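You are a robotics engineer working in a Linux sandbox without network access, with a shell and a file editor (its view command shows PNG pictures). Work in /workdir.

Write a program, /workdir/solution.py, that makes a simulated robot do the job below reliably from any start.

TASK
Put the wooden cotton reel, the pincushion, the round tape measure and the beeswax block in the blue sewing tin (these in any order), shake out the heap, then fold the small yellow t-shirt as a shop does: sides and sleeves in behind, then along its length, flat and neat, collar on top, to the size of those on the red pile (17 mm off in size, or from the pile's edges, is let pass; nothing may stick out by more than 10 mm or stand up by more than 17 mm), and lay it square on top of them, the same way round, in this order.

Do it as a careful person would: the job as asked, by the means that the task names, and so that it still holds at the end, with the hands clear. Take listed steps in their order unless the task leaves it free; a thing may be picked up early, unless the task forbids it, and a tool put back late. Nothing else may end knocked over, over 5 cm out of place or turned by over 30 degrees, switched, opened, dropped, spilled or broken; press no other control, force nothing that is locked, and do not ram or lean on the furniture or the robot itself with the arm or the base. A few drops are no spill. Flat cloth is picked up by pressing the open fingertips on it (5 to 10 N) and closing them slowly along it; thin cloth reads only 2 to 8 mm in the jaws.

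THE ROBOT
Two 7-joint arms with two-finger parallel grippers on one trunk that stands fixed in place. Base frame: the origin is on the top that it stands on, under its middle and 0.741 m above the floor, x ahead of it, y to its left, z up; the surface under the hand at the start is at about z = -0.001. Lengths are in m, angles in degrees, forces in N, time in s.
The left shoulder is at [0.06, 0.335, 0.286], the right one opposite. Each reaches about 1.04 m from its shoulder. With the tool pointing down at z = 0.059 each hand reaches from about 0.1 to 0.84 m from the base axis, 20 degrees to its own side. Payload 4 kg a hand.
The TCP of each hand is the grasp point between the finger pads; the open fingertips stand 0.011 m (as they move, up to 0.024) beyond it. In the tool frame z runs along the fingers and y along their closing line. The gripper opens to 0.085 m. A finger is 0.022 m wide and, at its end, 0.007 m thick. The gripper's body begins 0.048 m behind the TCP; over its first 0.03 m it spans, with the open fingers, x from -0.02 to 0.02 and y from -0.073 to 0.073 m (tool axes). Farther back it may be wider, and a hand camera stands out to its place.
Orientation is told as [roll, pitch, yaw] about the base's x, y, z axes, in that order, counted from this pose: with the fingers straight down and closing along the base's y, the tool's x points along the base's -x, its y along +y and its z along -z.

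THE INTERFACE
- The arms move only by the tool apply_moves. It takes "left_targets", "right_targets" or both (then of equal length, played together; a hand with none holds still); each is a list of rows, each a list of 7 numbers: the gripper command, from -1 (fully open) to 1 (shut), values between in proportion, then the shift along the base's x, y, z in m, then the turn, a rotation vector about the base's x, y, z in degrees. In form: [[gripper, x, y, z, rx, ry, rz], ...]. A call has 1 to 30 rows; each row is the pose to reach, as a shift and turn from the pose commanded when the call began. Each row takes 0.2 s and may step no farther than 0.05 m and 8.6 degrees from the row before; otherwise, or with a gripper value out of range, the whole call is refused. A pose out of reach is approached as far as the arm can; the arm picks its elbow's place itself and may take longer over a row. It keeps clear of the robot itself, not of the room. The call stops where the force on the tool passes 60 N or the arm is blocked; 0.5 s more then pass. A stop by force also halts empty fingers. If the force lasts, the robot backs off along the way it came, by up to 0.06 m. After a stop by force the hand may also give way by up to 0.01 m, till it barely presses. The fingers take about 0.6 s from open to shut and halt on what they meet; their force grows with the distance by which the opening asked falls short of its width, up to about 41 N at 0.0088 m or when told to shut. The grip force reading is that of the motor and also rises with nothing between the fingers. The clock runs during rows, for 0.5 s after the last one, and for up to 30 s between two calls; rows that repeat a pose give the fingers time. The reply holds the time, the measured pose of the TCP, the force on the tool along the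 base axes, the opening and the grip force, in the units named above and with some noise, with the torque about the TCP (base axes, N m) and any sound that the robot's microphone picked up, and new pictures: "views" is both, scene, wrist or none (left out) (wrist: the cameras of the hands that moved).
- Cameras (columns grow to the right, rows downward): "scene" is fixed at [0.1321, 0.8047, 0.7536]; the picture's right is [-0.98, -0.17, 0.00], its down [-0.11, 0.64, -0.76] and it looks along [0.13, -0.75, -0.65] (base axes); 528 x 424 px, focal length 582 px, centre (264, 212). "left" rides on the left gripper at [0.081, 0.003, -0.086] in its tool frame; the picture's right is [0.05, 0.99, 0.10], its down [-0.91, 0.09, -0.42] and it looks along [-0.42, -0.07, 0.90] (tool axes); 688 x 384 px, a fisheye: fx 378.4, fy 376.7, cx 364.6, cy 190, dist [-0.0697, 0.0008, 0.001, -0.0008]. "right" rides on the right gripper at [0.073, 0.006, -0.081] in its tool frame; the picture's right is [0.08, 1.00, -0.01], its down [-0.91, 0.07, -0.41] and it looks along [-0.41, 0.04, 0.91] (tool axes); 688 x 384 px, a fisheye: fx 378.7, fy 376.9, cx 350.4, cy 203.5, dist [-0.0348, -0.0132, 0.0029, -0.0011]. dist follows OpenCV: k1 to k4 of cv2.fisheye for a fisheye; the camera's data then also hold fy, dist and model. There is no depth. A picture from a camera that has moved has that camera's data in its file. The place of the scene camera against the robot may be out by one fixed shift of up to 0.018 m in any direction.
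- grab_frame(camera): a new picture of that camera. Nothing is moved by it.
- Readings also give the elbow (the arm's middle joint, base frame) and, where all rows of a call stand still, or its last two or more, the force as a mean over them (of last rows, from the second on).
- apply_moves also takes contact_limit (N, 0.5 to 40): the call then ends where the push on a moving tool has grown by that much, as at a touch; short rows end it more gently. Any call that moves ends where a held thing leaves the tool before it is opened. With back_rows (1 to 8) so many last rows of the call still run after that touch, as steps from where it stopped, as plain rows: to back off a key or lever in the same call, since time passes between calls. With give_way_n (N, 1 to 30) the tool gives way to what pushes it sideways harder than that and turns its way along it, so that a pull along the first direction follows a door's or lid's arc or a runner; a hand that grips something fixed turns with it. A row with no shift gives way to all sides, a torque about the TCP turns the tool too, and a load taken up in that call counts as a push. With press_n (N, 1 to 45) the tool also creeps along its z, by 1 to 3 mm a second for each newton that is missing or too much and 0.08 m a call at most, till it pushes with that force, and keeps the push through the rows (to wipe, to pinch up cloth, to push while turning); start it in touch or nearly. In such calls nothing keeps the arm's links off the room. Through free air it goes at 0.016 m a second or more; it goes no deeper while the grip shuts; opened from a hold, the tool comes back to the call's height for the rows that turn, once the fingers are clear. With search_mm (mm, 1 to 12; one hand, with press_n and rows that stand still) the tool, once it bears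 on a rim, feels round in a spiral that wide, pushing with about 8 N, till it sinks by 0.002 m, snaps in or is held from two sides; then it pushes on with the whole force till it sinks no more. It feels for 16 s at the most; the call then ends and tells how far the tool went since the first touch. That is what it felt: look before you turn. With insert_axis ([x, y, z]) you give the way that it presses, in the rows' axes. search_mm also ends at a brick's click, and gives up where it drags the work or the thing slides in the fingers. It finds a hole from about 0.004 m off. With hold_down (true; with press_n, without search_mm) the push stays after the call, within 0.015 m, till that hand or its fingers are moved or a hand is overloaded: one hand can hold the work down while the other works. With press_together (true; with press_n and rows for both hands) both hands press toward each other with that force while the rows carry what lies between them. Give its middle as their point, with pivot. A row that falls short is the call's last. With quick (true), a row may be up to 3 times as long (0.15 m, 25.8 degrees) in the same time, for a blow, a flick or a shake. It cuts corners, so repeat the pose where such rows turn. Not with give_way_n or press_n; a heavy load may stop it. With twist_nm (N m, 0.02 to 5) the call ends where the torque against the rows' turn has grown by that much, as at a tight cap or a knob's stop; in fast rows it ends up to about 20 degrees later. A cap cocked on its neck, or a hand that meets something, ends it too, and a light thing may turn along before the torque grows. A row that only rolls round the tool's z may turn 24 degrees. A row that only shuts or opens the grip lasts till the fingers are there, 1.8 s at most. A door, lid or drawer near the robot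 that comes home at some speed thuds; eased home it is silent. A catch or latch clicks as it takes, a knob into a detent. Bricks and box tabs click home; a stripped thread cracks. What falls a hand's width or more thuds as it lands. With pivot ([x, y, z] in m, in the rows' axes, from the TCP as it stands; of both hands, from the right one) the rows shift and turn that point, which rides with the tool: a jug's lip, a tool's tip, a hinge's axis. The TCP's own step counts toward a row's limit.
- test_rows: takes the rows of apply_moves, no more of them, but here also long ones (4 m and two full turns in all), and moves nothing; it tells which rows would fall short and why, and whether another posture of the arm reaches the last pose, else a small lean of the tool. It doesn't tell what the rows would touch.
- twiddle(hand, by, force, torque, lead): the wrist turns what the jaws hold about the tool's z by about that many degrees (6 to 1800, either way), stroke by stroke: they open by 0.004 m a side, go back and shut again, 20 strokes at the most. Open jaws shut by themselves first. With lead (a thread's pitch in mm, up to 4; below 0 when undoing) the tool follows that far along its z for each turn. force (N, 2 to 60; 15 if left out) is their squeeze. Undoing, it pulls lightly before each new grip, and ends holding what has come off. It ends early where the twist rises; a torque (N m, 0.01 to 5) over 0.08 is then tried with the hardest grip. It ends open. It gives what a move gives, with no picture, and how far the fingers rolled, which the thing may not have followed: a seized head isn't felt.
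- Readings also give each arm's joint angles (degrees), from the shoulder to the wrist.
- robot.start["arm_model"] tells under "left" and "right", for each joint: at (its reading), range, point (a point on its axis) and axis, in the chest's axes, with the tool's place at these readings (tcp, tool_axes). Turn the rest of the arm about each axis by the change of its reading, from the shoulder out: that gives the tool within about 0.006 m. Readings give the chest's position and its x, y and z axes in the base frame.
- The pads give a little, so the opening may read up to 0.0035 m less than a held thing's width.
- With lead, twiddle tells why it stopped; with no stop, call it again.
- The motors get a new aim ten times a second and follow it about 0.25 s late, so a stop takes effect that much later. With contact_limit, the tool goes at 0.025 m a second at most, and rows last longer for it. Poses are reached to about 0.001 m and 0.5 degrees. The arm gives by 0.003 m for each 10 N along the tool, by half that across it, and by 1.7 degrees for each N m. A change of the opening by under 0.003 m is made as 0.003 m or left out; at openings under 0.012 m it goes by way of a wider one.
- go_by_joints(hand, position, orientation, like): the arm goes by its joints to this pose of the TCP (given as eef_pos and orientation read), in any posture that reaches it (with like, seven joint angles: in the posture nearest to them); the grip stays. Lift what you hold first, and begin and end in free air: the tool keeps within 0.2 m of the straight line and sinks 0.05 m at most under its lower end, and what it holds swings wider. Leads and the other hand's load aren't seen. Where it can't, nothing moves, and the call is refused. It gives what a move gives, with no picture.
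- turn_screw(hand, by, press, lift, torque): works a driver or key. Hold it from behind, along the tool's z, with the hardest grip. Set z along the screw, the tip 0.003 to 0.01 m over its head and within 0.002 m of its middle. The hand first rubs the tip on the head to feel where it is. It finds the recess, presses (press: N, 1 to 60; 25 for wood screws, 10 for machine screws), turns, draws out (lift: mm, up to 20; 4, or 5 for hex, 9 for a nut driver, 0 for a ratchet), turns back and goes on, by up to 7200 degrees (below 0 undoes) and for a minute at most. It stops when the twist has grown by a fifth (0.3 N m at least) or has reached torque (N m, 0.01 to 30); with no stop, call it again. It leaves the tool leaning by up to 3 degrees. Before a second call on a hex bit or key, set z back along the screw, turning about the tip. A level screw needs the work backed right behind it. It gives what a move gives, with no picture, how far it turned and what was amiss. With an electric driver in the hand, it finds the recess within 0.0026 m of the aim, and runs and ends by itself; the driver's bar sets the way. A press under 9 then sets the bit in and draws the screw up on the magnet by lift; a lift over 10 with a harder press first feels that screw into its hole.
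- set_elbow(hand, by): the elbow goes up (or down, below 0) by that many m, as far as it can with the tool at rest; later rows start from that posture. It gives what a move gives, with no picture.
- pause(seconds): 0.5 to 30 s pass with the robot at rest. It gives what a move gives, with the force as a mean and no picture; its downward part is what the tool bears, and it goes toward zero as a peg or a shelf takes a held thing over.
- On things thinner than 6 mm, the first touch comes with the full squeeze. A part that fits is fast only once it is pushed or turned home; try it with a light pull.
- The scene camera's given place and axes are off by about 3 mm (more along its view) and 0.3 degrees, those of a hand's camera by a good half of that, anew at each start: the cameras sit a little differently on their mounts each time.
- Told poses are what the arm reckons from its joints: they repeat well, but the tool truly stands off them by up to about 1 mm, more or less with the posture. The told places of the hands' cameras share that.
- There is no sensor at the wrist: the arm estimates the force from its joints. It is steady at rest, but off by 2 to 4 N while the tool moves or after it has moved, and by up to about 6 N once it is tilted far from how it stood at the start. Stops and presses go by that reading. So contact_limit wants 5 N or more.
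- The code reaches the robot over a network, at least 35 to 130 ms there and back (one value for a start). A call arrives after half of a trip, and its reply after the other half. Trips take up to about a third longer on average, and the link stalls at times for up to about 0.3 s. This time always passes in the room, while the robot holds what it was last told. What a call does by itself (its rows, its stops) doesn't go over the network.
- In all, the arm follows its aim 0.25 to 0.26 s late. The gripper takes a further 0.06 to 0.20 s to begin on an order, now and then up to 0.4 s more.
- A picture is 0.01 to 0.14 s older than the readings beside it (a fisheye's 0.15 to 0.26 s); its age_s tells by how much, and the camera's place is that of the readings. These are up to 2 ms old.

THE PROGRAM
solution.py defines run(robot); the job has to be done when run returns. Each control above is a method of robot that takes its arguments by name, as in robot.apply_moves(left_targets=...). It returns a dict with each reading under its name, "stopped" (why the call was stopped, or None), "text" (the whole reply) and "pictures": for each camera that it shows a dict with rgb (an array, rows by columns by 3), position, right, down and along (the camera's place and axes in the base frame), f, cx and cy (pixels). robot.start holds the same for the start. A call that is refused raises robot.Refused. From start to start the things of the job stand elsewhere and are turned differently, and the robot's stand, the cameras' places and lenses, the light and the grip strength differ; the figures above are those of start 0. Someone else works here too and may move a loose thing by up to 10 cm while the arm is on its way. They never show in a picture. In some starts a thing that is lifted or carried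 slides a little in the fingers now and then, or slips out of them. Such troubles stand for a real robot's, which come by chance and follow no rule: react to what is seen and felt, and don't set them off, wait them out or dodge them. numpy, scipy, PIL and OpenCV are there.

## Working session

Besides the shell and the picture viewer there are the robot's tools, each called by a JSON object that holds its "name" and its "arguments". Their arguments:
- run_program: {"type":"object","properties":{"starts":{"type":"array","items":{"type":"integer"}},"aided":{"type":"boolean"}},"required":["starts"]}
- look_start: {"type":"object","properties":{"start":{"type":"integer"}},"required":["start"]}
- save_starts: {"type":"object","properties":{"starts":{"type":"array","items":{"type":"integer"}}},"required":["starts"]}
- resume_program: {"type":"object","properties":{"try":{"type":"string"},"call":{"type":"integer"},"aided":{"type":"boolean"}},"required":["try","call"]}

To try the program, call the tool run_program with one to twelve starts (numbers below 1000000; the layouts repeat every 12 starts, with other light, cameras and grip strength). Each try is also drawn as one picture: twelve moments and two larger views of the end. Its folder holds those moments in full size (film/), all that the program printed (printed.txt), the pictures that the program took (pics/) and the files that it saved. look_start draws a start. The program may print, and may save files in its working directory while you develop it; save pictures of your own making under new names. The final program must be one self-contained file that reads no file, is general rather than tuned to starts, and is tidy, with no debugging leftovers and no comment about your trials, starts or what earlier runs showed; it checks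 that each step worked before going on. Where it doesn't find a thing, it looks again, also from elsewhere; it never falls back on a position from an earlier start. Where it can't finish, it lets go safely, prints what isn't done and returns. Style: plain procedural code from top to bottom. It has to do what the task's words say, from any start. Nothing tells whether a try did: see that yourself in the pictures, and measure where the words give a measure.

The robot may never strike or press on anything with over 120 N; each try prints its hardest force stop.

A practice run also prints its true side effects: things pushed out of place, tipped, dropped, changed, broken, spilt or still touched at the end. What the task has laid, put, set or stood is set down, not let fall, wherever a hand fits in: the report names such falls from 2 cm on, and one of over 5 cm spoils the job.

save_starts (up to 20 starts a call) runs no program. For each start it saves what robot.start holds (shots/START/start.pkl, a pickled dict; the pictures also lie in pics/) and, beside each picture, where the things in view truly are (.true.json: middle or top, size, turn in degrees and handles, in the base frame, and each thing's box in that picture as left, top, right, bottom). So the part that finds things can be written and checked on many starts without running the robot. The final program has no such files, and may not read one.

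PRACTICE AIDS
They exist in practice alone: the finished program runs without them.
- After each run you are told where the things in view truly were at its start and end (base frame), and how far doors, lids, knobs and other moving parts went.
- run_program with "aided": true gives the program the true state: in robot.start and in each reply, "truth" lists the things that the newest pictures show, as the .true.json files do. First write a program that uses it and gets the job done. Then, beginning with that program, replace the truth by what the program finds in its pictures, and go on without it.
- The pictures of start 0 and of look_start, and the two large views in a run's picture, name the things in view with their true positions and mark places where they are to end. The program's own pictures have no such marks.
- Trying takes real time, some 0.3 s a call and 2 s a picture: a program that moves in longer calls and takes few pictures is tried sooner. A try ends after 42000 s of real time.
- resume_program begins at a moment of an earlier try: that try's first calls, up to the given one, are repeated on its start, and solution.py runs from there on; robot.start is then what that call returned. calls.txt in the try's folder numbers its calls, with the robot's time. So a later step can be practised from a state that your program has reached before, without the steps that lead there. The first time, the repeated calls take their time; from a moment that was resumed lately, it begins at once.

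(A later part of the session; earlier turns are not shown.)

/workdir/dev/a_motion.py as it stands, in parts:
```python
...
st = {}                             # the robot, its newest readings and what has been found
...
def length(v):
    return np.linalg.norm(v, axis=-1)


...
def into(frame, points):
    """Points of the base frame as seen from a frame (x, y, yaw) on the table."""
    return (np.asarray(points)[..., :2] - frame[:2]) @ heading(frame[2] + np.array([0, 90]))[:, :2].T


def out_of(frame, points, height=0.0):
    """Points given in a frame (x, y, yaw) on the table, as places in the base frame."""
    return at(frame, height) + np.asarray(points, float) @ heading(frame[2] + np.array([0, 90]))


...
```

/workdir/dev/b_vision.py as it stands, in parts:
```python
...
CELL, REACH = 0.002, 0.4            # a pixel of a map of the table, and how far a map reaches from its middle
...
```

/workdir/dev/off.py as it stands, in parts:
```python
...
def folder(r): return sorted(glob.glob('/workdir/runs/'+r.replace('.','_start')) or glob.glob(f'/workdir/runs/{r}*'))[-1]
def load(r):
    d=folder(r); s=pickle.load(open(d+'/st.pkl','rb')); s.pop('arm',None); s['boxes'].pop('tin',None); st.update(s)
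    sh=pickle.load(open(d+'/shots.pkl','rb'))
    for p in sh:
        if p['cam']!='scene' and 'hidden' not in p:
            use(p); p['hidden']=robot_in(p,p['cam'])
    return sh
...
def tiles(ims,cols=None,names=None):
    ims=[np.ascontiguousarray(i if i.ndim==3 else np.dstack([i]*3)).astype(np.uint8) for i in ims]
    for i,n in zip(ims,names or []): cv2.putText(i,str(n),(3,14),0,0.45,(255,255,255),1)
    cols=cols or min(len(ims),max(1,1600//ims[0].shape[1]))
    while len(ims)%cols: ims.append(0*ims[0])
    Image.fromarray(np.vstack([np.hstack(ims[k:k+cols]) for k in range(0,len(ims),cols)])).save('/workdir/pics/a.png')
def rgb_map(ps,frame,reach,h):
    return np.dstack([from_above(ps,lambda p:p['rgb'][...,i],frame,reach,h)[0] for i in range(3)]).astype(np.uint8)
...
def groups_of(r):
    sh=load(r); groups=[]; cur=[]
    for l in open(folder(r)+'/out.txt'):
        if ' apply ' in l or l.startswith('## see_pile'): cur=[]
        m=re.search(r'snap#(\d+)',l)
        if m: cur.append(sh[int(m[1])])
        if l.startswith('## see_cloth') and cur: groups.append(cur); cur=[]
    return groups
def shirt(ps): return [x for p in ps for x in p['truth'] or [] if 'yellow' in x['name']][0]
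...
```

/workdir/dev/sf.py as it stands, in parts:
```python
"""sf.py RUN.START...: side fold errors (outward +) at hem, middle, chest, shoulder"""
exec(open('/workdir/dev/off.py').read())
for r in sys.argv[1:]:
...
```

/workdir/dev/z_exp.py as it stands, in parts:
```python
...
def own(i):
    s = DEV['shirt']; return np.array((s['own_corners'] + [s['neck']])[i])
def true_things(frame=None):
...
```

View /workdir/pics/a.png

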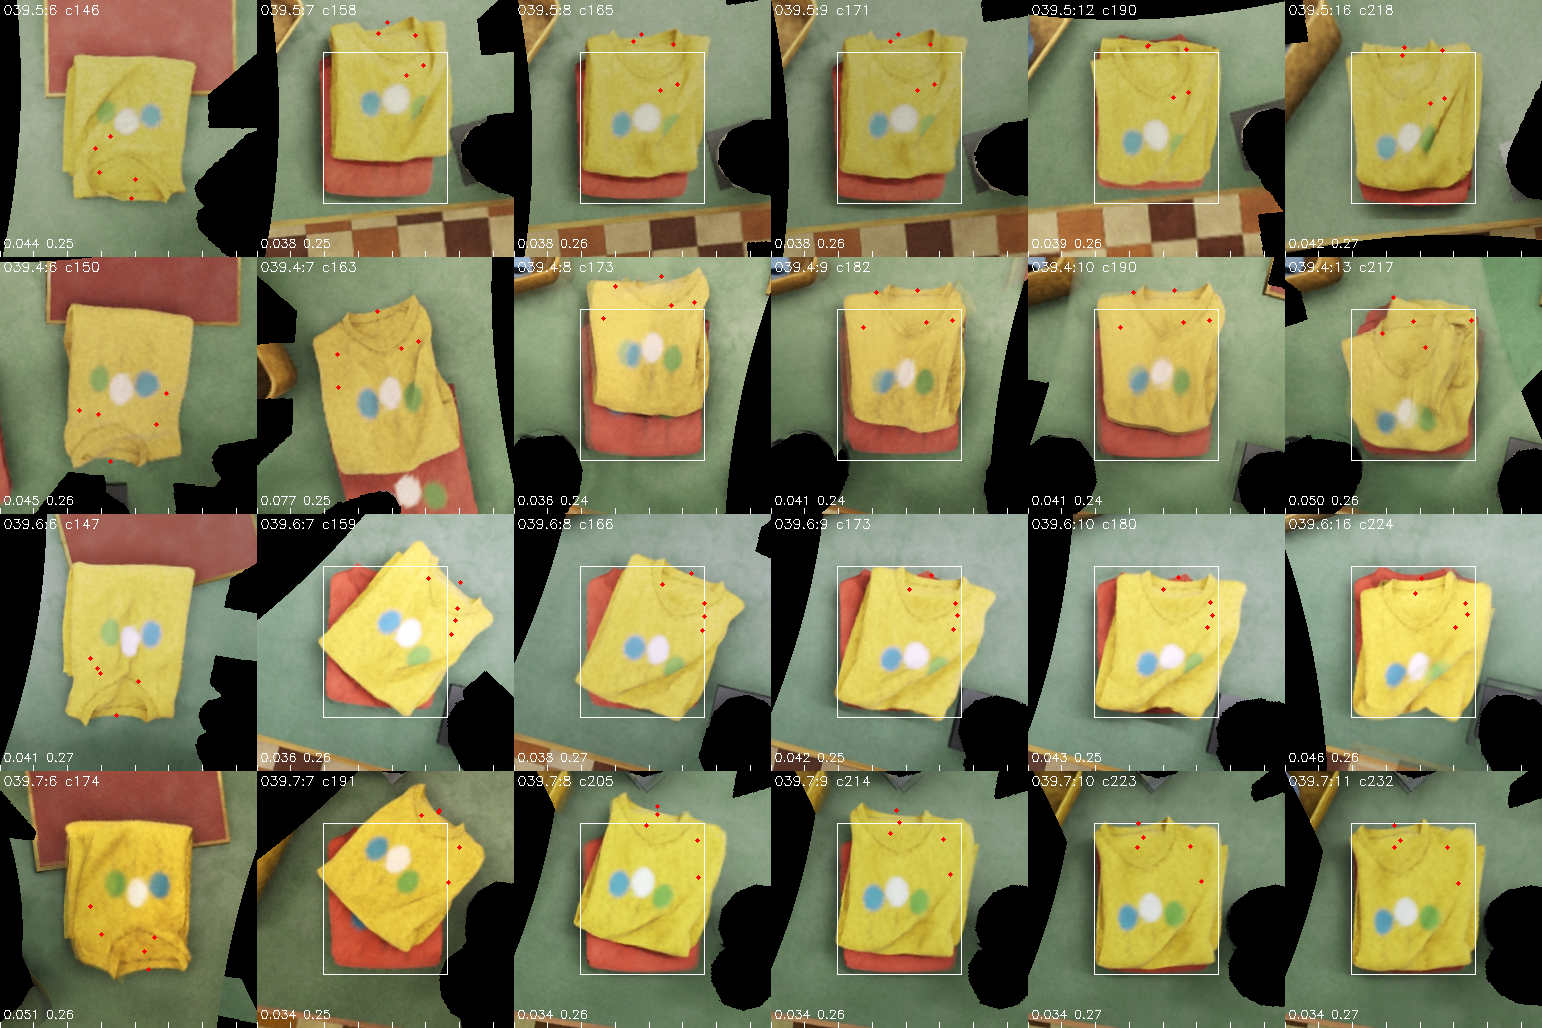

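```bash
cd /workdir; cat > dev/ac.py <<'E'
"""ac.py SCALE COLS RUN.START...: every laid-across state"""
exec(open('/workdir/dev/off.py').read())
scale,cols=float(sys.argv[1]),int(sys.argv[2]); ims=[];names=[]
for r in sys.argv[3:]:
    sh=load(r); cur=[]; last=None; L=open(folder(r)+'/out.txt').read().split('\n'); k=-1
    for i,l in enumerate(L):
        if ' apply ' in l or l.startswith('## see_pile'): cur=[]
        m=re.search(r'snap#(\d+)',l)
        if m: cur.append(sh[int(m[1])])
        if l.startswith('## see_cloth') and cur:
            ps,cur=cur,[]; k+=1
            if length(ps[0]['mid'][:2]-out_of(st['across'],(0.05,0))[:2])>0.002: continue
            fr=st['across']; reach=0.3; CELL=0.002/scale; im=np.ascontiguousarray(rgb_map(ps,fr,reach,0.008)[::-1,::-1]); px=lambda p:((reach-into(fr,p)[:,::-1])/CELL).astype(np.int32)
            with contextlib.suppress(IndexError):
                t=shirt(ps)
                for j,c in enumerate(px(t['own_corners']+[t['neck']])): cv2.putText(im,'0123N'[j],(int(c[0])-4,int(c[1])+4),0,0.4,(0,0,255),1)
            n=len(im); CELL=0.002; ims.append(im[n//10:n*8//10]); names.append(f'{r}:{k} '+L[i+1][10:16])
tiles(ims,cols,names)
E
python3 dev/ac.py 0.85 6 039.0 039.3 039.5 039.6 039.9 039.16 039.11
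```

```text
(no output)
```

View /workdir/pics/a.png

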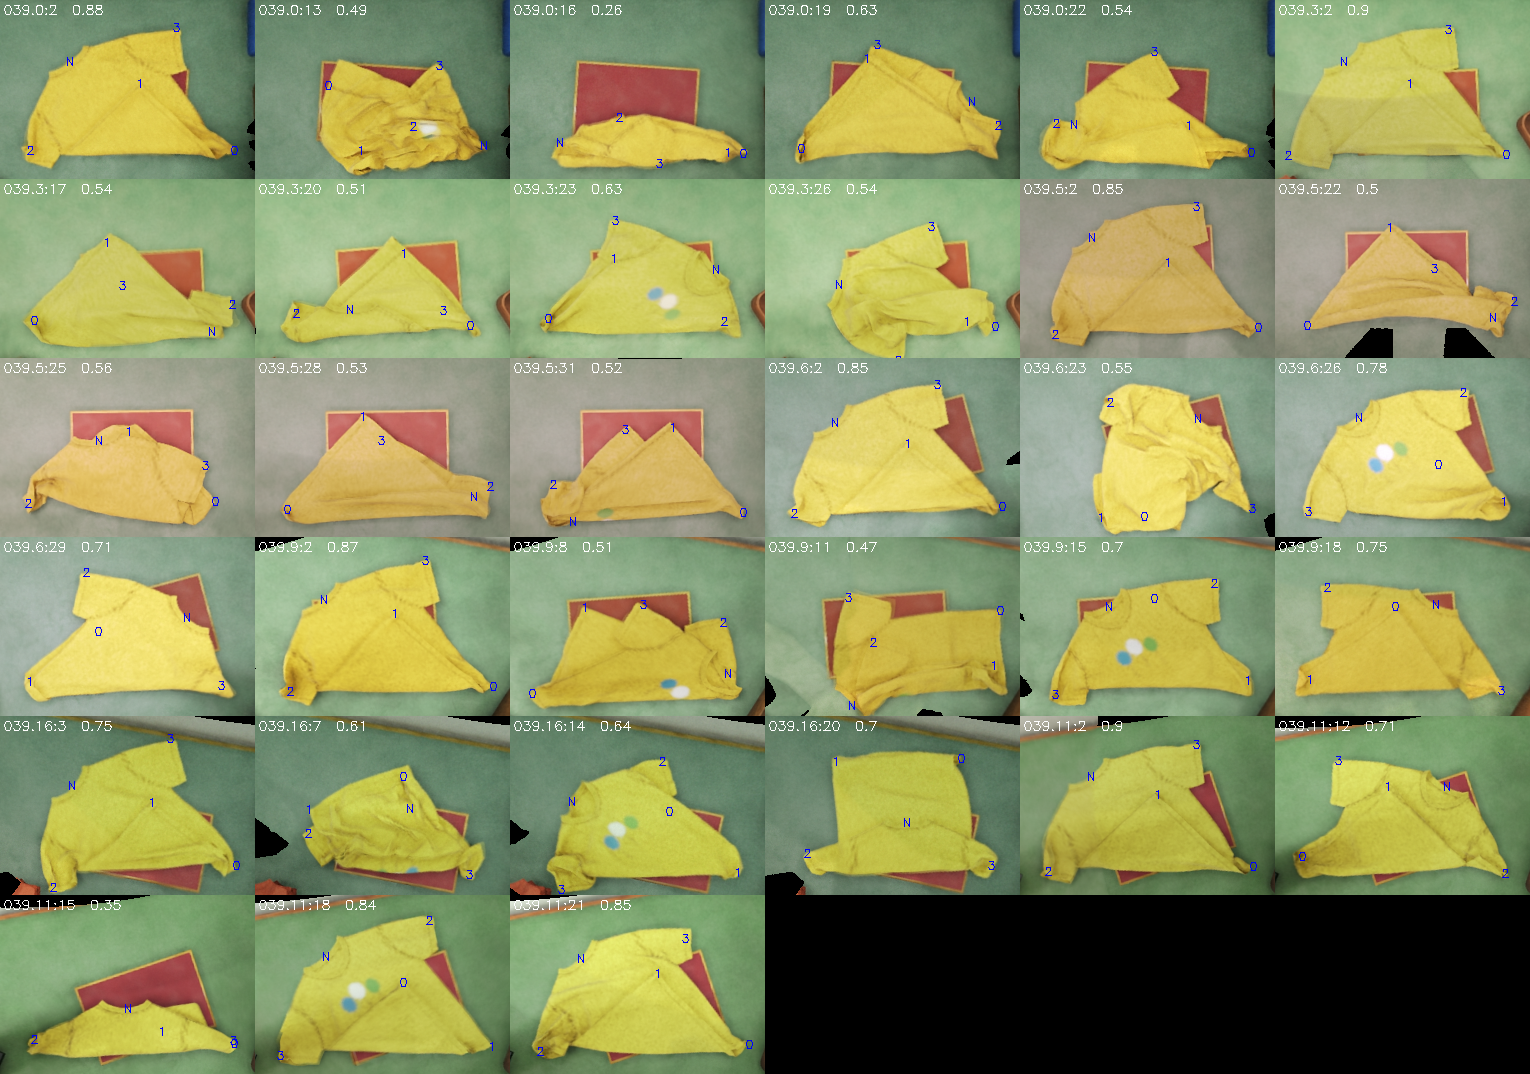

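```bash
cd /workdir && wc -l dev/*.py && cat dev/a_motion.py
```

```text
   518 dev/a_motion.py
    18 dev/ac.py
   197 dev/b_vision.py
   140 dev/c_room.py
    15 dev/chk.py
    14 dev/crop.py
   141 dev/d_things.py
    32 dev/e.py
   278 dev/e_cloth.py
    13 dev/e_lamp.py
    32 dev/e_main.py
     4 dev/ed.py
     5 dev/embed.py
   186 dev/f_pile.py
    34 dev/fake.py
    20 dev/fitik.py
   163 dev/g_job.py
    11 dev/gaps.py
    40 dev/geo.py
    22 dev/kin.py
    12 dev/lay.py
   101 dev/lib0.py
    25 dev/maps.py
    24 dev/maps0.py
    22 dev/maps1.py
    17 dev/mk.py
    10 dev/mosaic.py
    39 dev/off.py
    14 dev/pk.py
    15 dev/plot.py
    31 dev/pre.py
    27 dev/res.py
    27 dev/sc.py
    15 dev/sf.py
    19 dev/sheet.py
    23 dev/st.py
    39 dev/tab.py
    33 dev/top.py
     9 dev/v.py
     2 dev/y_params.py
    55 dev/z_dev.py
    50 dev/z_exp.py
  2492 total
import contextlib
import itertools

import cv2
import numpy as np
from scipy import ndimage
from scipy.sparse import csgraph
from scipy.spatial.transform import Rotation

HANDS = ('left', 'right')
OTHER = {'left': 'right', 'right': 'left'}
UP = np.array([0.0, 0.0, 1.0])
WIDEST = 0.085                      # opening of the jaws
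FINGER = 0.022                      # width of a finger
TIP = 0.024                         # from the TCP to the shut fingertips
WRIST = 0.31                        # from the wrist joint to the TCP
UPPER_ARM, FOREARM = 0.421, 0.314
TABLE = (1.45, 0.80)                # along the back wall, and out from it
SHELF_DEPTH, SHELF_HEIGHT = 0.34, 0.785
BRACKET_HEIGHT = 0.655
UNDER_LAMP = 0.712                  # how high above the table an elbow may be below the shelf's front
BARRED = 1000.0                     # the cost of what can't be done

st = {}                             # the robot, its newest readings and what has been found


class Failed(Exception):
    """A step could not be done."""


def expect(true, trouble):
    if not true:
        raise Failed(trouble)


# ---------------------------------------------------------------- geometry

def length(v):
    return np.linalg.norm(v, axis=-1)


def unit(v):
    return np.asarray(v, float) / (np.linalg.norm(v, axis=-1, keepdims=True) + 1e-12)


def heading(degrees):
    a = np.radians(degrees)
    return np.stack([np.cos(a), np.sin(a), 0 * a], -1)


def bearing(v):
    return np.degrees(np.arctan2(v[..., 1], v[..., 0]))


def wrap(degrees, period=360.0):
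    return (degrees + period / 2) % period - period / 2


def at(point, height=0.0):
    """The place at this height above the table."""
    return np.array([point[0], point[1], st['table_z'] + height])


def turn(vector):
    return Rotation.from_rotvec(vector, degrees=True).as_matrix()


def turn_between(first, second):
    return Rotation.from_matrix(second @ first.T).as_rotvec(degrees=True)


def tool(facing, lean=0.0, toward=0.0):
    """Tool axes: fingers down with the camera on the side `facing`, then leant to point `toward`."""
    return turn(lean * heading(toward - 90)) @ np.column_stack([heading(facing), heading(facing - 90), -UP])


def into(frame, points):
    """Points of the base frame as seen from a frame (x, y, yaw) on the table."""
    return (np.asarray(points)[..., :2] - frame[:2]) @ heading(frame[2] + np.array([0, 90]))[:, :2].T


def out_of(frame, points, height=0.0):
    """Points given in a frame (x, y, yaw) on the table, as places in the base frame."""
    return at(frame, height) + np.asarray(points, float) @ heading(frame[2] + np.array([0, 90]))


def placed(frames, points):
    """Where points given in a frame lie, for any number of frames."""
    x, y = heading(frames[..., None, 2])[..., :2], heading(frames[..., None, 2] + 90)[..., :2]
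    return frames[..., None, :2] + points[:, :1] * x + points[:, 1:] * y


def shifted(frame, x, y=0.0, yaw=0.0):
    return np.r_[out_of(frame, (x, y))[:2], frame[2] + yaw]


def lattice(low, high, count=8):
    return np.reshape(np.stack(np.meshgrid(*np.linspace(low, high, count).T), -1), (-1, 2))


def patch(frame, low, high, height=0.0):
    """Places that cover a rectangle given in a frame."""
    return out_of(frame, lattice(low, high), height)


def footprint(size, count=6):
    return lattice(-np.array(size[:2]) / 2, np.array(size[:2]) / 2, count)


def beside(frame, size, points):
    """How far points lie outside a rectangle; below zero inside it."""
    out = np.abs(into(frame, points)) - np.array(size[:2]) / 2
    return length(np.maximum(out, 0)) + np.minimum(out.max(-1), 0)


def lack(value, wanted, scale):
    """A cost that grows as a value falls short of what is wanted."""
    return (np.maximum(wanted - value, 0) / scale) ** 2


# ---------------------------------------------------------------- the arms' model

def pose(hand):
    """The place of the fingertips and the tool's axes."""
    axes = Rotation.from_euler('xyz', st['now'][hand + '_orientation'], degrees=True).as_matrix() @ tool(180)
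    return st['now'][hand + '_eef_pos'] + TIP * axes[:, 2], axes


def joints(hand):
    return np.array(st['now'][hand + '_joint angles'], float)


def holds(hand):
    return st['gap'][hand] == 0


def shoulder(hand):
    return st['arm'][hand]['shoulder']


def read_arms(start):
    st['arm'] = {}
    for hand in HANDS:
        arm = st['arm'][hand] = {key: np.array(value, float) for key, value in start['arm_model'][hand].items()}
        points = np.vstack([arm['point'], arm['tcp'] + TIP * arm['tool_axes'][2]]) + start['chest position']
        arm.update(foot=points[0], link=np.diff(points, axis=0), shoulder=np.r_[points[0, :2], points[1, 2]],
                   side=0, stoop=-90, cross=np.cross(np.eye(3), unit(arm['axis'])[:, None]))


def mind_lamp(table_z):
    """Where an upright upper arm would touch the lamp, keep it stooped to the side on which it is."""
    for hand, arm in st['arm'].items():
        headroom = (table_z + UNDER_LAMP - shoulder(hand)[2]) / UPPER_ARM
        if headroom < 0.998 and into(st['table'], shoulder(hand))[1] < SHELF_DEPTH + 0.12:
            arm.update(side=np.sign(joints(hand)[1]), stoop=np.degrees(np.arccos(headroom)))
        else:
            arm.update(side=0, stoop=-90)


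def kinematics(hand, q):
    """Fingertips, tool axes, and a point and the direction of each joint's axis, for any number of postures."""
    arm = st['arm'][hand]
    a = np.radians(q - arm['at'])[..., None, None]
    turns = np.eye(3) + np.sin(a) * arm['cross'] + (1 - np.cos(a)) * (arm['cross'] @ arm['cross'])
    for i in range(1, 7):
        turns[..., i, :, :] = turns[..., i - 1, :, :] @ turns[..., i, :, :]
    links = (turns @ arm['link'][..., None])[..., 0]
    ends = arm['foot'] + np.cumsum(links, -2)
    return ends[..., 6, :], turns[..., 6, :, :] @ arm['tool_axes'].T, ends - links, (turns @ arm['axis'][..., None])[..., 0]


def settle(hand, q, tip, axes, free=np.ones(7)):
    """Joint angles for poses by the least change from q, as the arm finds them, and whether they get there."""
    for _ in range(9):
        now, now_axes, points, directions = kinematics(hand, q)
        spin = axes @ np.swapaxes(now_axes, -1, -2)
        error = np.concatenate([tip - now, 0.5 * (spin - np.swapaxes(spin, -1, -2))[..., [2, 0, 1], [1, 2, 0]]], -1)
        there = (np.abs(error).max(-1) < 0.001) & (np.trace(spin, axis1=-1, axis2=-2) > 2)
        if there.all():
            break
        columns = np.concatenate([np.cross(directions, now[..., None, :] - points), directions], -1) * free[:, None]
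        square = np.swapaxes(columns, -1, -2) @ columns + 1e-5 * np.eye(6)
        change = np.degrees(columns @ np.linalg.solve(square, error[..., None]))[..., 0]
        q = q + change * np.minimum(1, 25 / (np.abs(change).max(-1, keepdims=True) + 1e-9))
    return q, there


def postures(hand, tip, axes, twist):
    """Elbow-up joint angles for a row of poses, with the upper arm twisted as given, and whether they get there."""
    wrist = tip - (TIP + WRIST) * axes[:, :, 2] - shoulder(hand)
    span = np.clip(length(wrist), 0.2, 0.73)
    lift = np.arccos((UPPER_ARM ** 2 + span ** 2 - FOREARM ** 2) / (2 * UPPER_ARM * span))
    q = np.zeros((len(axes), 7))
    q[:, 0] = bearing(wrist) * st['arm'][hand]['axis'][0, 2]
    q[:, 1] = np.degrees(np.arccos(unit(wrist)[:, 2]) - lift)
    q[:, 3] = np.degrees(np.arccos((span ** 2 - UPPER_ARM ** 2 - FOREARM ** 2) / (2 * UPPER_ARM * FOREARM)))
    _, straight, _, directions = kinematics(hand, q)
    m = np.swapaxes(straight, 1, 2) @ axes
    angles = np.degrees([np.arctan2(m[:, 1, 2], m[:, 0, 2]), np.arccos(np.clip(m[:, 2, 2], -1, 1)), np.arctan2(m[:, 2, 1], -m[:, 2, 0])]).T
    angles = np.where(np.abs(angles[:, :1]) > 110, wrap(angles * [1, -1, 1] + [180, 0, 180]), angles)
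    q[:, 4:] = angles * np.sign((directions[:, 4:] @ straight)[:, [0, 1, 2], [2, 1, 2]])
    for part in (0.5, 1):
        q[:, 2] = part * twist
        q, there = settle(hand, q, tip, axes, free=np.array([1, 1, 0, 1, 1, 1, 1]))
    q = np.where(st['arm'][hand]['side'] * q[:, 1:2] < 0, q * [1, -1, 1, 1, 1, 1, 1] + [180, 0, 180, 0, 0, 0, 0], q)
    return wrap(q), there


def joint_room(hand, q):
    """Degrees to the nearest end of a joint, to a nearly straight elbow or to the lamp."""
    arm = st['arm'][hand]
    ends = np.minimum(q - arm['range'][:, 0], arm['range'][:, 1] - q).min(-1)
    return np.minimum.reduce([ends, np.abs(q[..., 3]) - 10, arm['side'] * q[..., 1] - arm['stoop']])


def arm_balls(hand, q):
    """The arm as balls (x, y, z, radius): pedestal, upper arm, forearm, hand and fingers."""
    tip, axes, points, _ = kinematics(hand, q)
    top, elbow, wrist, gap = shoulder(hand), points[..., 3:4, :], points[..., 5:6, :], st['gap'][hand]
    parts = [(0, 0, -0.274, 0.045), (0, 0, -0.224, 0.042), (0, 0, -0.174, 0.042), (0, 0, -0.129, 0.042),
             (0.055, 0.02, -0.184, 0.03), (0.055, -0.02, -0.184, 0.03), (0.083, 0, -0.117, 0.024), (-0.045, 0, -0.144, 0.02)]
    for side in (-1, 1):
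        parts += [(0, side * (0.035 + 0.22 * gap), -0.09, 0.02), (0, side * (0.015 + gap / 2), -0.052, 0.016),
                  (0, side * (0.004 + gap / 2), -0.019, 0.011)]
    parts = np.array(parts)
    centres = np.concatenate([top + 0 * elbow - np.array([0.25, 0.19, 0.13, 0.07, 0])[:, None] * UP,
                              top + np.linspace(0.2, 1, 5)[:, None] * (elbow - top),
                              elbow + np.linspace(0.25, 1, 4)[:, None] * (wrist - elbow),
                              tip[..., None, :] + parts[:, :3] @ np.swapaxes(axes, -1, -2)], -2)
    radii = np.r_[[0.05] * 4, 0.068, 0.058, 0.05, 0.05, 0.055, 0.062, 0.054, 0.046, 0.045, 0.052, parts[:, 3]]
    return np.concatenate([centres, radii[:, None] + 0 * centres[..., :1]], -1)


def ball_gap(some, others):
    a, b = some[..., :3], others[..., :3]
    squares = (a * a).sum(-1)[..., None] + (b * b).sum(-1)[..., None, :] - 2 * a @ np.swapaxes(b, -1, -2)
    return (np.sqrt(np.abs(squares)) - some[..., None, 3] - others[..., None, :, 3]).min((-1, -2))


MAST = np.array([(0, 0, 0.03, 0.055), (0.025, 0, 0.09, 0.038), (-0.05, 0, 0.105, 0.035), (-0.085, 0, 0.11, 0.035)]
                + [(-0.005 - 0.2 * z, 0, 0.11 + z, 0.02) for z in np.arange(0.03, 0.9, 0.03)])


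def room_gap(balls):
    """The least distance of an arm from the walls, the shelf, the table, what stands on it and its own pedestal."""
    moving = balls[..., 5:, :]
    along, out = np.moveaxis(into(st['table'], moving), -1, 0)
    height, radius = moving[..., 2] - st['table_z'], moving[..., 3]
    shelf = np.hypot(np.maximum(out - SHELF_DEPTH, 0), np.maximum(SHELF_HEIGHT - height, 0))
    shelf[..., :6] += 0.02          # the elbow passes under it even at its highest
    strut = BRACKET_HEIGHT + (SHELF_HEIGHT - BRACKET_HEIGHT) * out / 0.28
    bracket = np.hypot(np.minimum(np.abs(along - 0.015), np.abs(along - TABLE[0] + 0.015)),
                       np.maximum.reduce([0.9 * (strut - height), out - 0.28, 0 * out]))
    gaps = [along, out, shelf, bracket]
    for frame, size in st['boxes'].values():
        gaps.append(np.hypot(np.maximum(beside(frame, size, moving), 0), np.maximum(height - size[2], 0)))
    return np.minimum.reduce([(np.minimum.reduce(gaps) - radius).min(-1), (height - radius)[..., :-6].min(-1),
                              ball_gap(moving, MAST), ball_gap(balls[..., 15:, :], balls[..., :7, :])])


# ---------------------------------------------------------------- planning

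LEANS = np.array([np.zeros(3)] + [lean * heading(side) for lean in (8, 16, 25, 35, 46, 58, 72, 86) for side in range(0, 360, 30)])


def cut_up(paths, step, swing):
    """Each hand's waypoints (place, axes, a size) with so many put between that no step or turn is too large."""
    result = {hand: [path[0]] for hand, path in paths.items()}
    for k in range(1, max(map(len, paths.values()))):
        legs = {hand: (result[hand][-1], path[min(k, len(path) - 1)]) for hand, path in paths.items()}
        turns = {hand: turn_between(a[1], b[1]) for hand, (a, b) in legs.items()}
        count = int(np.ceil(max(max(length(b[0] - a[0]) / step, length(turns[hand]) / swing, 1) for hand, (a, b) in legs.items())))
        for hand, (a, b) in legs.items():
            result[hand] += [(a[0] + f * (b[0] - a[0]), turn(f * turns[hand]) @ a[1], (1 - f) * abs(a[2]) + f * abs(b[2]))
                             for f in np.arange(1, count) / count] + [b]
    return result


def strain(hand, q, there, other):
    """The cost of postures: it grows near joint ends, near the room and near the other arm's balls."""
    balls = arm_balls(hand, q)
    gap, room = np.minimum(room_gap(balls), ball_gap(balls, other)), joint_room(hand, q)
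    return lack(gap, 0.03, 0.01) + lack(room, 15, 6) + lack(np.abs(q[..., 5]), 20, 12) + BARRED * (~there | (gap < 0.004) | (room < 2.5))


def best_leans(hand, nodes, others, anew):
    """The cheapest way to lean one tool along its nodes (place, axes, lean allowed): cost, axes and postures.

    An allowance below zero keeps the closing line level, so that both fingertips touch together.
    """
    layers = []
    for (tip, wanted, slack), other in zip(nodes, others):
        leans = LEANS[(length(LEANS) <= abs(slack) + 0.5) & ((slack > 0) | (np.abs(LEANS[:, 0]) < 0.1))]
        axes, own = wanted @ turn(leans), 2 * (length(leans) / max(abs(slack), 1)) ** 2
        if layers:
            total = cost[:, None] + 8 * length(layers[-1][0][:, None, :, 2] - axes[:, :, 2]) ** 2
            back = total.argmin(0)
            q, there = settle(hand, layers[-1][1][back], tip, axes)
            cost = total.min(0) + own + strain(hand, q, there, other) + (np.abs(q - layers[-1][1][back]).max(1) / 40) ** 4
        elif anew:
            twist = np.repeat([0, 25, -25, 55, -55], len(axes))
            axes, back = np.tile(axes, (5, 1, 1)), None
            q, there = postures(hand, tip, axes, twist)
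            cost = np.tile(own, 5) + (twist / 60) ** 2 + strain(hand, q, there, other)
        else:
            axes, q, back, cost = pose(hand)[1][None], joints(hand)[None], None, np.zeros(1)
        layers.append((axes, q, back))
    best, chosen = cost.argmin(), []
    for axes, q, back in layers[::-1]:
        chosen.insert(0, (axes[best], q[best]))
        best = None if back is None else back[best]
    return cost.min(), [axes for axes, _ in chosen], np.array([q for _, q in chosen])


def plan(paths, anew=False):
    """Leans and postures for waypoints (place, axes, lean allowed); `anew` leaves the first posture free."""
    nodes = cut_up(paths, 0.09, 30)
    count = len(next(iter(nodes.values())))
    balls = {hand: [arm_balls(hand, joints(hand))[:5 if hand in paths or anew and not holds(hand) else None]] * count
             for hand in HANDS}
    result = {'cost': {}, 'path': {}, 'q': {}}
    for hand in list(paths) * len(paths):
        result['cost'][hand], axes, result['q'][hand] = best_leans(hand, nodes[hand], balls[OTHER[hand]], anew)
        result['path'][hand] = [(node[0] + FINGER / 2 * abs(a[2, 0]) * UP, a) for node, a in zip(nodes[hand], axes)]
        balls[hand] = arm_balls(hand, result['q'][hand])
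    return dict(result, cost=sum(result['cost'].values()))


def cheapest(plans, good=0):
    """The cheapest of some plans, or the first that is good enough."""
    best = {'cost': np.inf}
    for one in plans:
        best = min(best, one, key=lambda one: one['cost'])
        if best['cost'] < good:
            break
    return best


def half_turned(path):
    return [(tip, axes * [-1, -1, 1], slack) for tip, axes, slack in path]


def plan_either_way(paths, gap):
    """The best plan from a free posture for jaws open this wide, with each tool as given or half a turn round."""
    gaps, st['gap'] = st['gap'], dict(st['gap'], **dict.fromkeys(paths, gap))
    choices = [[(plan({hand: way}, True)['cost'], hand, way) for way in (path, half_turned(path))] for hand, path in paths.items()]
    best = {'cost': np.inf}
    for choice in sorted(itertools.product(*choices), key=lambda choice: sum(c[0] for c in choice)):
        if sum(c[0] for c in choice) < best['cost'] - 1:
            best = cheapest([best, plan({hand: way for _, hand, way in choice}, True)])
    st['gap'] = gaps
    return best


# ---------------------------------------------------------------- moving

def command(name, **arguments):
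    st['now'] = getattr(st['robot'], name)(**arguments)
    return st['now']


def jaw(hand):
    return st['now'][hand + '_finger_gap']


def force(hand):
    return np.array(st['now'][hand + '_ft_force'])


def grip_value(gap):
    return float(np.clip(1 - 2 * gap / WIDEST, -1, 1))


def check_rows(rows):
    """Refuse rows in which an arm would fall short or come to touch something."""
    balls = {hand: arm_balls(hand, joints(hand)) for hand in HANDS}
    for hand in rows:
        angles = [joints(hand)]
        for tip, axes, _ in rows[hand][1:]:
            q, there = settle(hand, angles[-1], tip, axes)
            if not there or joint_room(hand, q) < -2:
                raise Failed('the %s arm does not reach' % hand)
            angles.append(q)
        balls[hand] = arm_balls(hand, np.array(angles))
    gaps = np.minimum.reduce([room_gap(balls[hand]) for hand in rows] + [ball_gap(*balls.values())])
    if gaps.min() < min(0, gaps[0]) - 0.004:
        raise Failed('an arm has no room for its move')


def move(paths, pace=0.045, rest=0, **options):
    """Go along waypoints (fingertips, axes, opening; None keeps one), `pace` metres a row; False if stopped."""
    full = {}
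    for hand, path in paths.items():
        full[hand] = [(*pose(hand), st['gap'][hand])]
        for given in path:
            full[hand].append(tuple(old if new is None else new for old, new in zip(full[hand][-1], (*given, None, None))))
    rows = cut_up(full, pace, 24 if options.get('quick') else 8)
    check_rows(rows)
    rows = {hand: [(tip - TIP * axes[:, 2], axes, gap) for tip, axes, gap in row + row[-1:] * rest] for hand, row in rows.items()}
    for first in range(0, len(next(iter(rows.values()))) - 1, 30):
        targets = {}
        for hand, row in rows.items():
            (origin, origin_axes, _), *part = row[first:first + 31]
            targets[hand + '_targets'] = [[grip_value(gap), *(p - origin), *turn_between(origin_axes, axes)] for p, axes, gap in part]
            st['gap'][hand] = float(part[-1][2])
        if command('apply_moves', **targets, **options)['stopped']:
            return False
    return True


def upright(hand):
    """The tool's axes without its lean."""
    axes = pose(hand)[1]
    return turn(unit(np.cross(axes[:, 2], -UP)) * np.degrees(np.arccos(np.clip(-axes[2, 2], -1, 1)))) @ axes


def carry(paths, **options):
    """Go along waypoints (fingertips, axes, lean allowed), leaning the tools as the arms need."""
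    best = plan({hand: [(pose(hand)[0], upright(hand), 90)] + path for hand, path in paths.items()})
    return move({hand: path[1:] for hand, path in best['path'].items()}, **options)


def joint_line(first, second):
    return np.linspace(first, second, 3 + int(np.abs(second - first)[:6].max() / 4 + abs(second - first)[6] / 20))[1:-1]


def is_free(hand, q, other, floor):
    """Which postures keep the least gap and the hand's least height given in `floor`."""
    balls = arm_balls(hand, q)
    return (np.minimum(room_gap(balls), ball_gap(balls, other)) >= floor[0]) & ((balls[:, 13:, 2] - balls[:, 13:, 3]).min(1) >= floor[1])


def drawn_in(hand, q):
    """A posture with the forearm pointing about as in q and the hand close to the pedestal."""
    toward = q[0] - q[2]
    twist = np.copysign(135, q[2] - toward) * (st['arm'][hand]['side'] > 0)
    return np.array([np.clip(toward + twist, -170, 170), 20 if twist else -18, twist, 120, -twist / 9, 78, q[6]])


def joint_route(hand, goal):
    """Postures that lead to the goal by straight lines in the joints; None if no way is found."""
    now = joints(hand)
    other = arm_balls(OTHER[hand], joints(OTHER[hand]))
    ends = arm_balls(hand, np.array([now, goal]))
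    if ball_gap(ends[1], other) < 0 or joint_room(hand, goal) < 0:
        return None
    floor = (min(0.014, room_gap(ends).min(), ball_gap(ends, other).min()) - 0.002,
             min(st['table_z'] + 0.14, (ends[:, 13:, 2] - ends[:, 13:, 3]).min()) - 0.01)
    chance = np.random.default_rng(0)
    spread = np.linspace(4, 45, 240)[:, None] * [1, 0.6, 1, 0.6, 0.5, 0.6, 0.3]
    vias = now + np.clip(chance.uniform(-0.3, 1.3, (len(spread), 1)), 0, 1) * (goal - now) + chance.normal(0, spread)
    vias[:100:4] = [drawn_in(hand, via) for via in vias[:100:4]] + chance.normal(0, spread[:100:4])
    nodes = np.vstack([now, goal, vias[(joint_room(hand, vias) > 4) & is_free(hand, vias, other, floor)]])
    costs = np.abs(nodes[:, None] - nodes).max(2) + 15
    for _ in range(1500):
        route, onward = [0], csgraph.dijkstra(costs, indices=1, return_predecessors=True)[1]
        if onward[0] < 0:
            break
        while route[-1] != 1 and is_free(hand, joint_line(nodes[route[-1]], nodes[onward[route[-1]]]), other, floor).all():
            route.append(onward[route[-1]])
        if route[-1] == 1:
            return list(nodes[route[1:]])
        blocked = [route[-1], onward[route[-1]]]
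        costs[blocked] += 4
        costs[blocked, blocked[::-1]] = np.inf
    return None


def go_to_posture(hand, goal):
    """Take an empty hand through free air to these joint angles; False if no way is found."""
    route = joint_route(hand, goal) if np.abs(goal - joints(hand)).max() > 1 else []
    while route:
        tip, axes, _, _ = kinematics(hand, route[0])
        orientation = Rotation.from_matrix(axes @ tool(180).T).as_euler('xyz', degrees=True)
        try:
            command('go_by_joints', hand=hand, position=(tip - TIP * axes[:, 2]).tolist(),
                    orientation=orientation.tolist(), like=route[0].tolist())
        except st['robot'].Refused:
            if np.abs(route[0] - joints(hand)).max() < 15:
                return False
            route.insert(0, (route[0] + joints(hand)) / 2)
            continue
        if st['now']['stopped']:
            raise Failed('the %s arm was stopped on its way' % hand)
        route.pop(0)
    return route is not None


def make_way(hand, balls):
    """Park an empty hand well clear of these balls, unless it is so already; False if no way is found."""
    if holds(hand) or ball_gap(arm_balls(hand, joints(hand))[6:], balls) > 0.035:
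        return True
    side, far, high, twist = np.transpose([*itertools.product(range(-170, 171, 10), (0.23, 0.28, 0.35, 0.45), (0.17, 0.3),
                                                              (0, 45, -45) if st['arm'][hand]['side'] else (0,))])
    tips = at(shoulder(hand)) + far[:, None] * heading(side) + high[:, None] * UP
    q, there = postures(hand, tips, np.array([tool(s) for s in side]), twist)
    q[:, 6] = np.clip(joints(hand)[6], -150, 150)
    cost = (strain(hand, q, there, arm_balls(OTHER[hand], joints(OTHER[hand]))) + np.abs(q - joints(hand)).max(1) / 30
            + lack(ball_gap(arm_balls(hand, q)[:, 6:], balls), 0.08, 0.015))
    return any(go_to_posture(hand, q[i]) for i in np.argsort(cost)[:24:3] if cost[i] < BARRED)


def begin(best):
    """Take the empty hands to where a plan begins, and an idle hand out of its way."""
    def arrive(hand):
        if hand in best['q']:
            return go_to_posture(hand, best['q'][hand][0])
        return make_way(hand, arm_balls(OTHER[hand], best['q'][OTHER[hand]]).reshape(-1, 4))

    expect(best['cost'] < BARRED, 'the arms do not reach')
    order = sorted(HANDS, key=lambda hand: hand in best['q'])
    for first, second in (order, order, order[::-1]):
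        there = arrive(first)
        if arrive(second) and (there or arrive(first)):
            return
        for hand in (hand for hand in (second, first, second) if not holds(hand)):
            go_to_posture(hand, drawn_in(hand, joints(hand)))
    raise Failed('the arms find no way')
```

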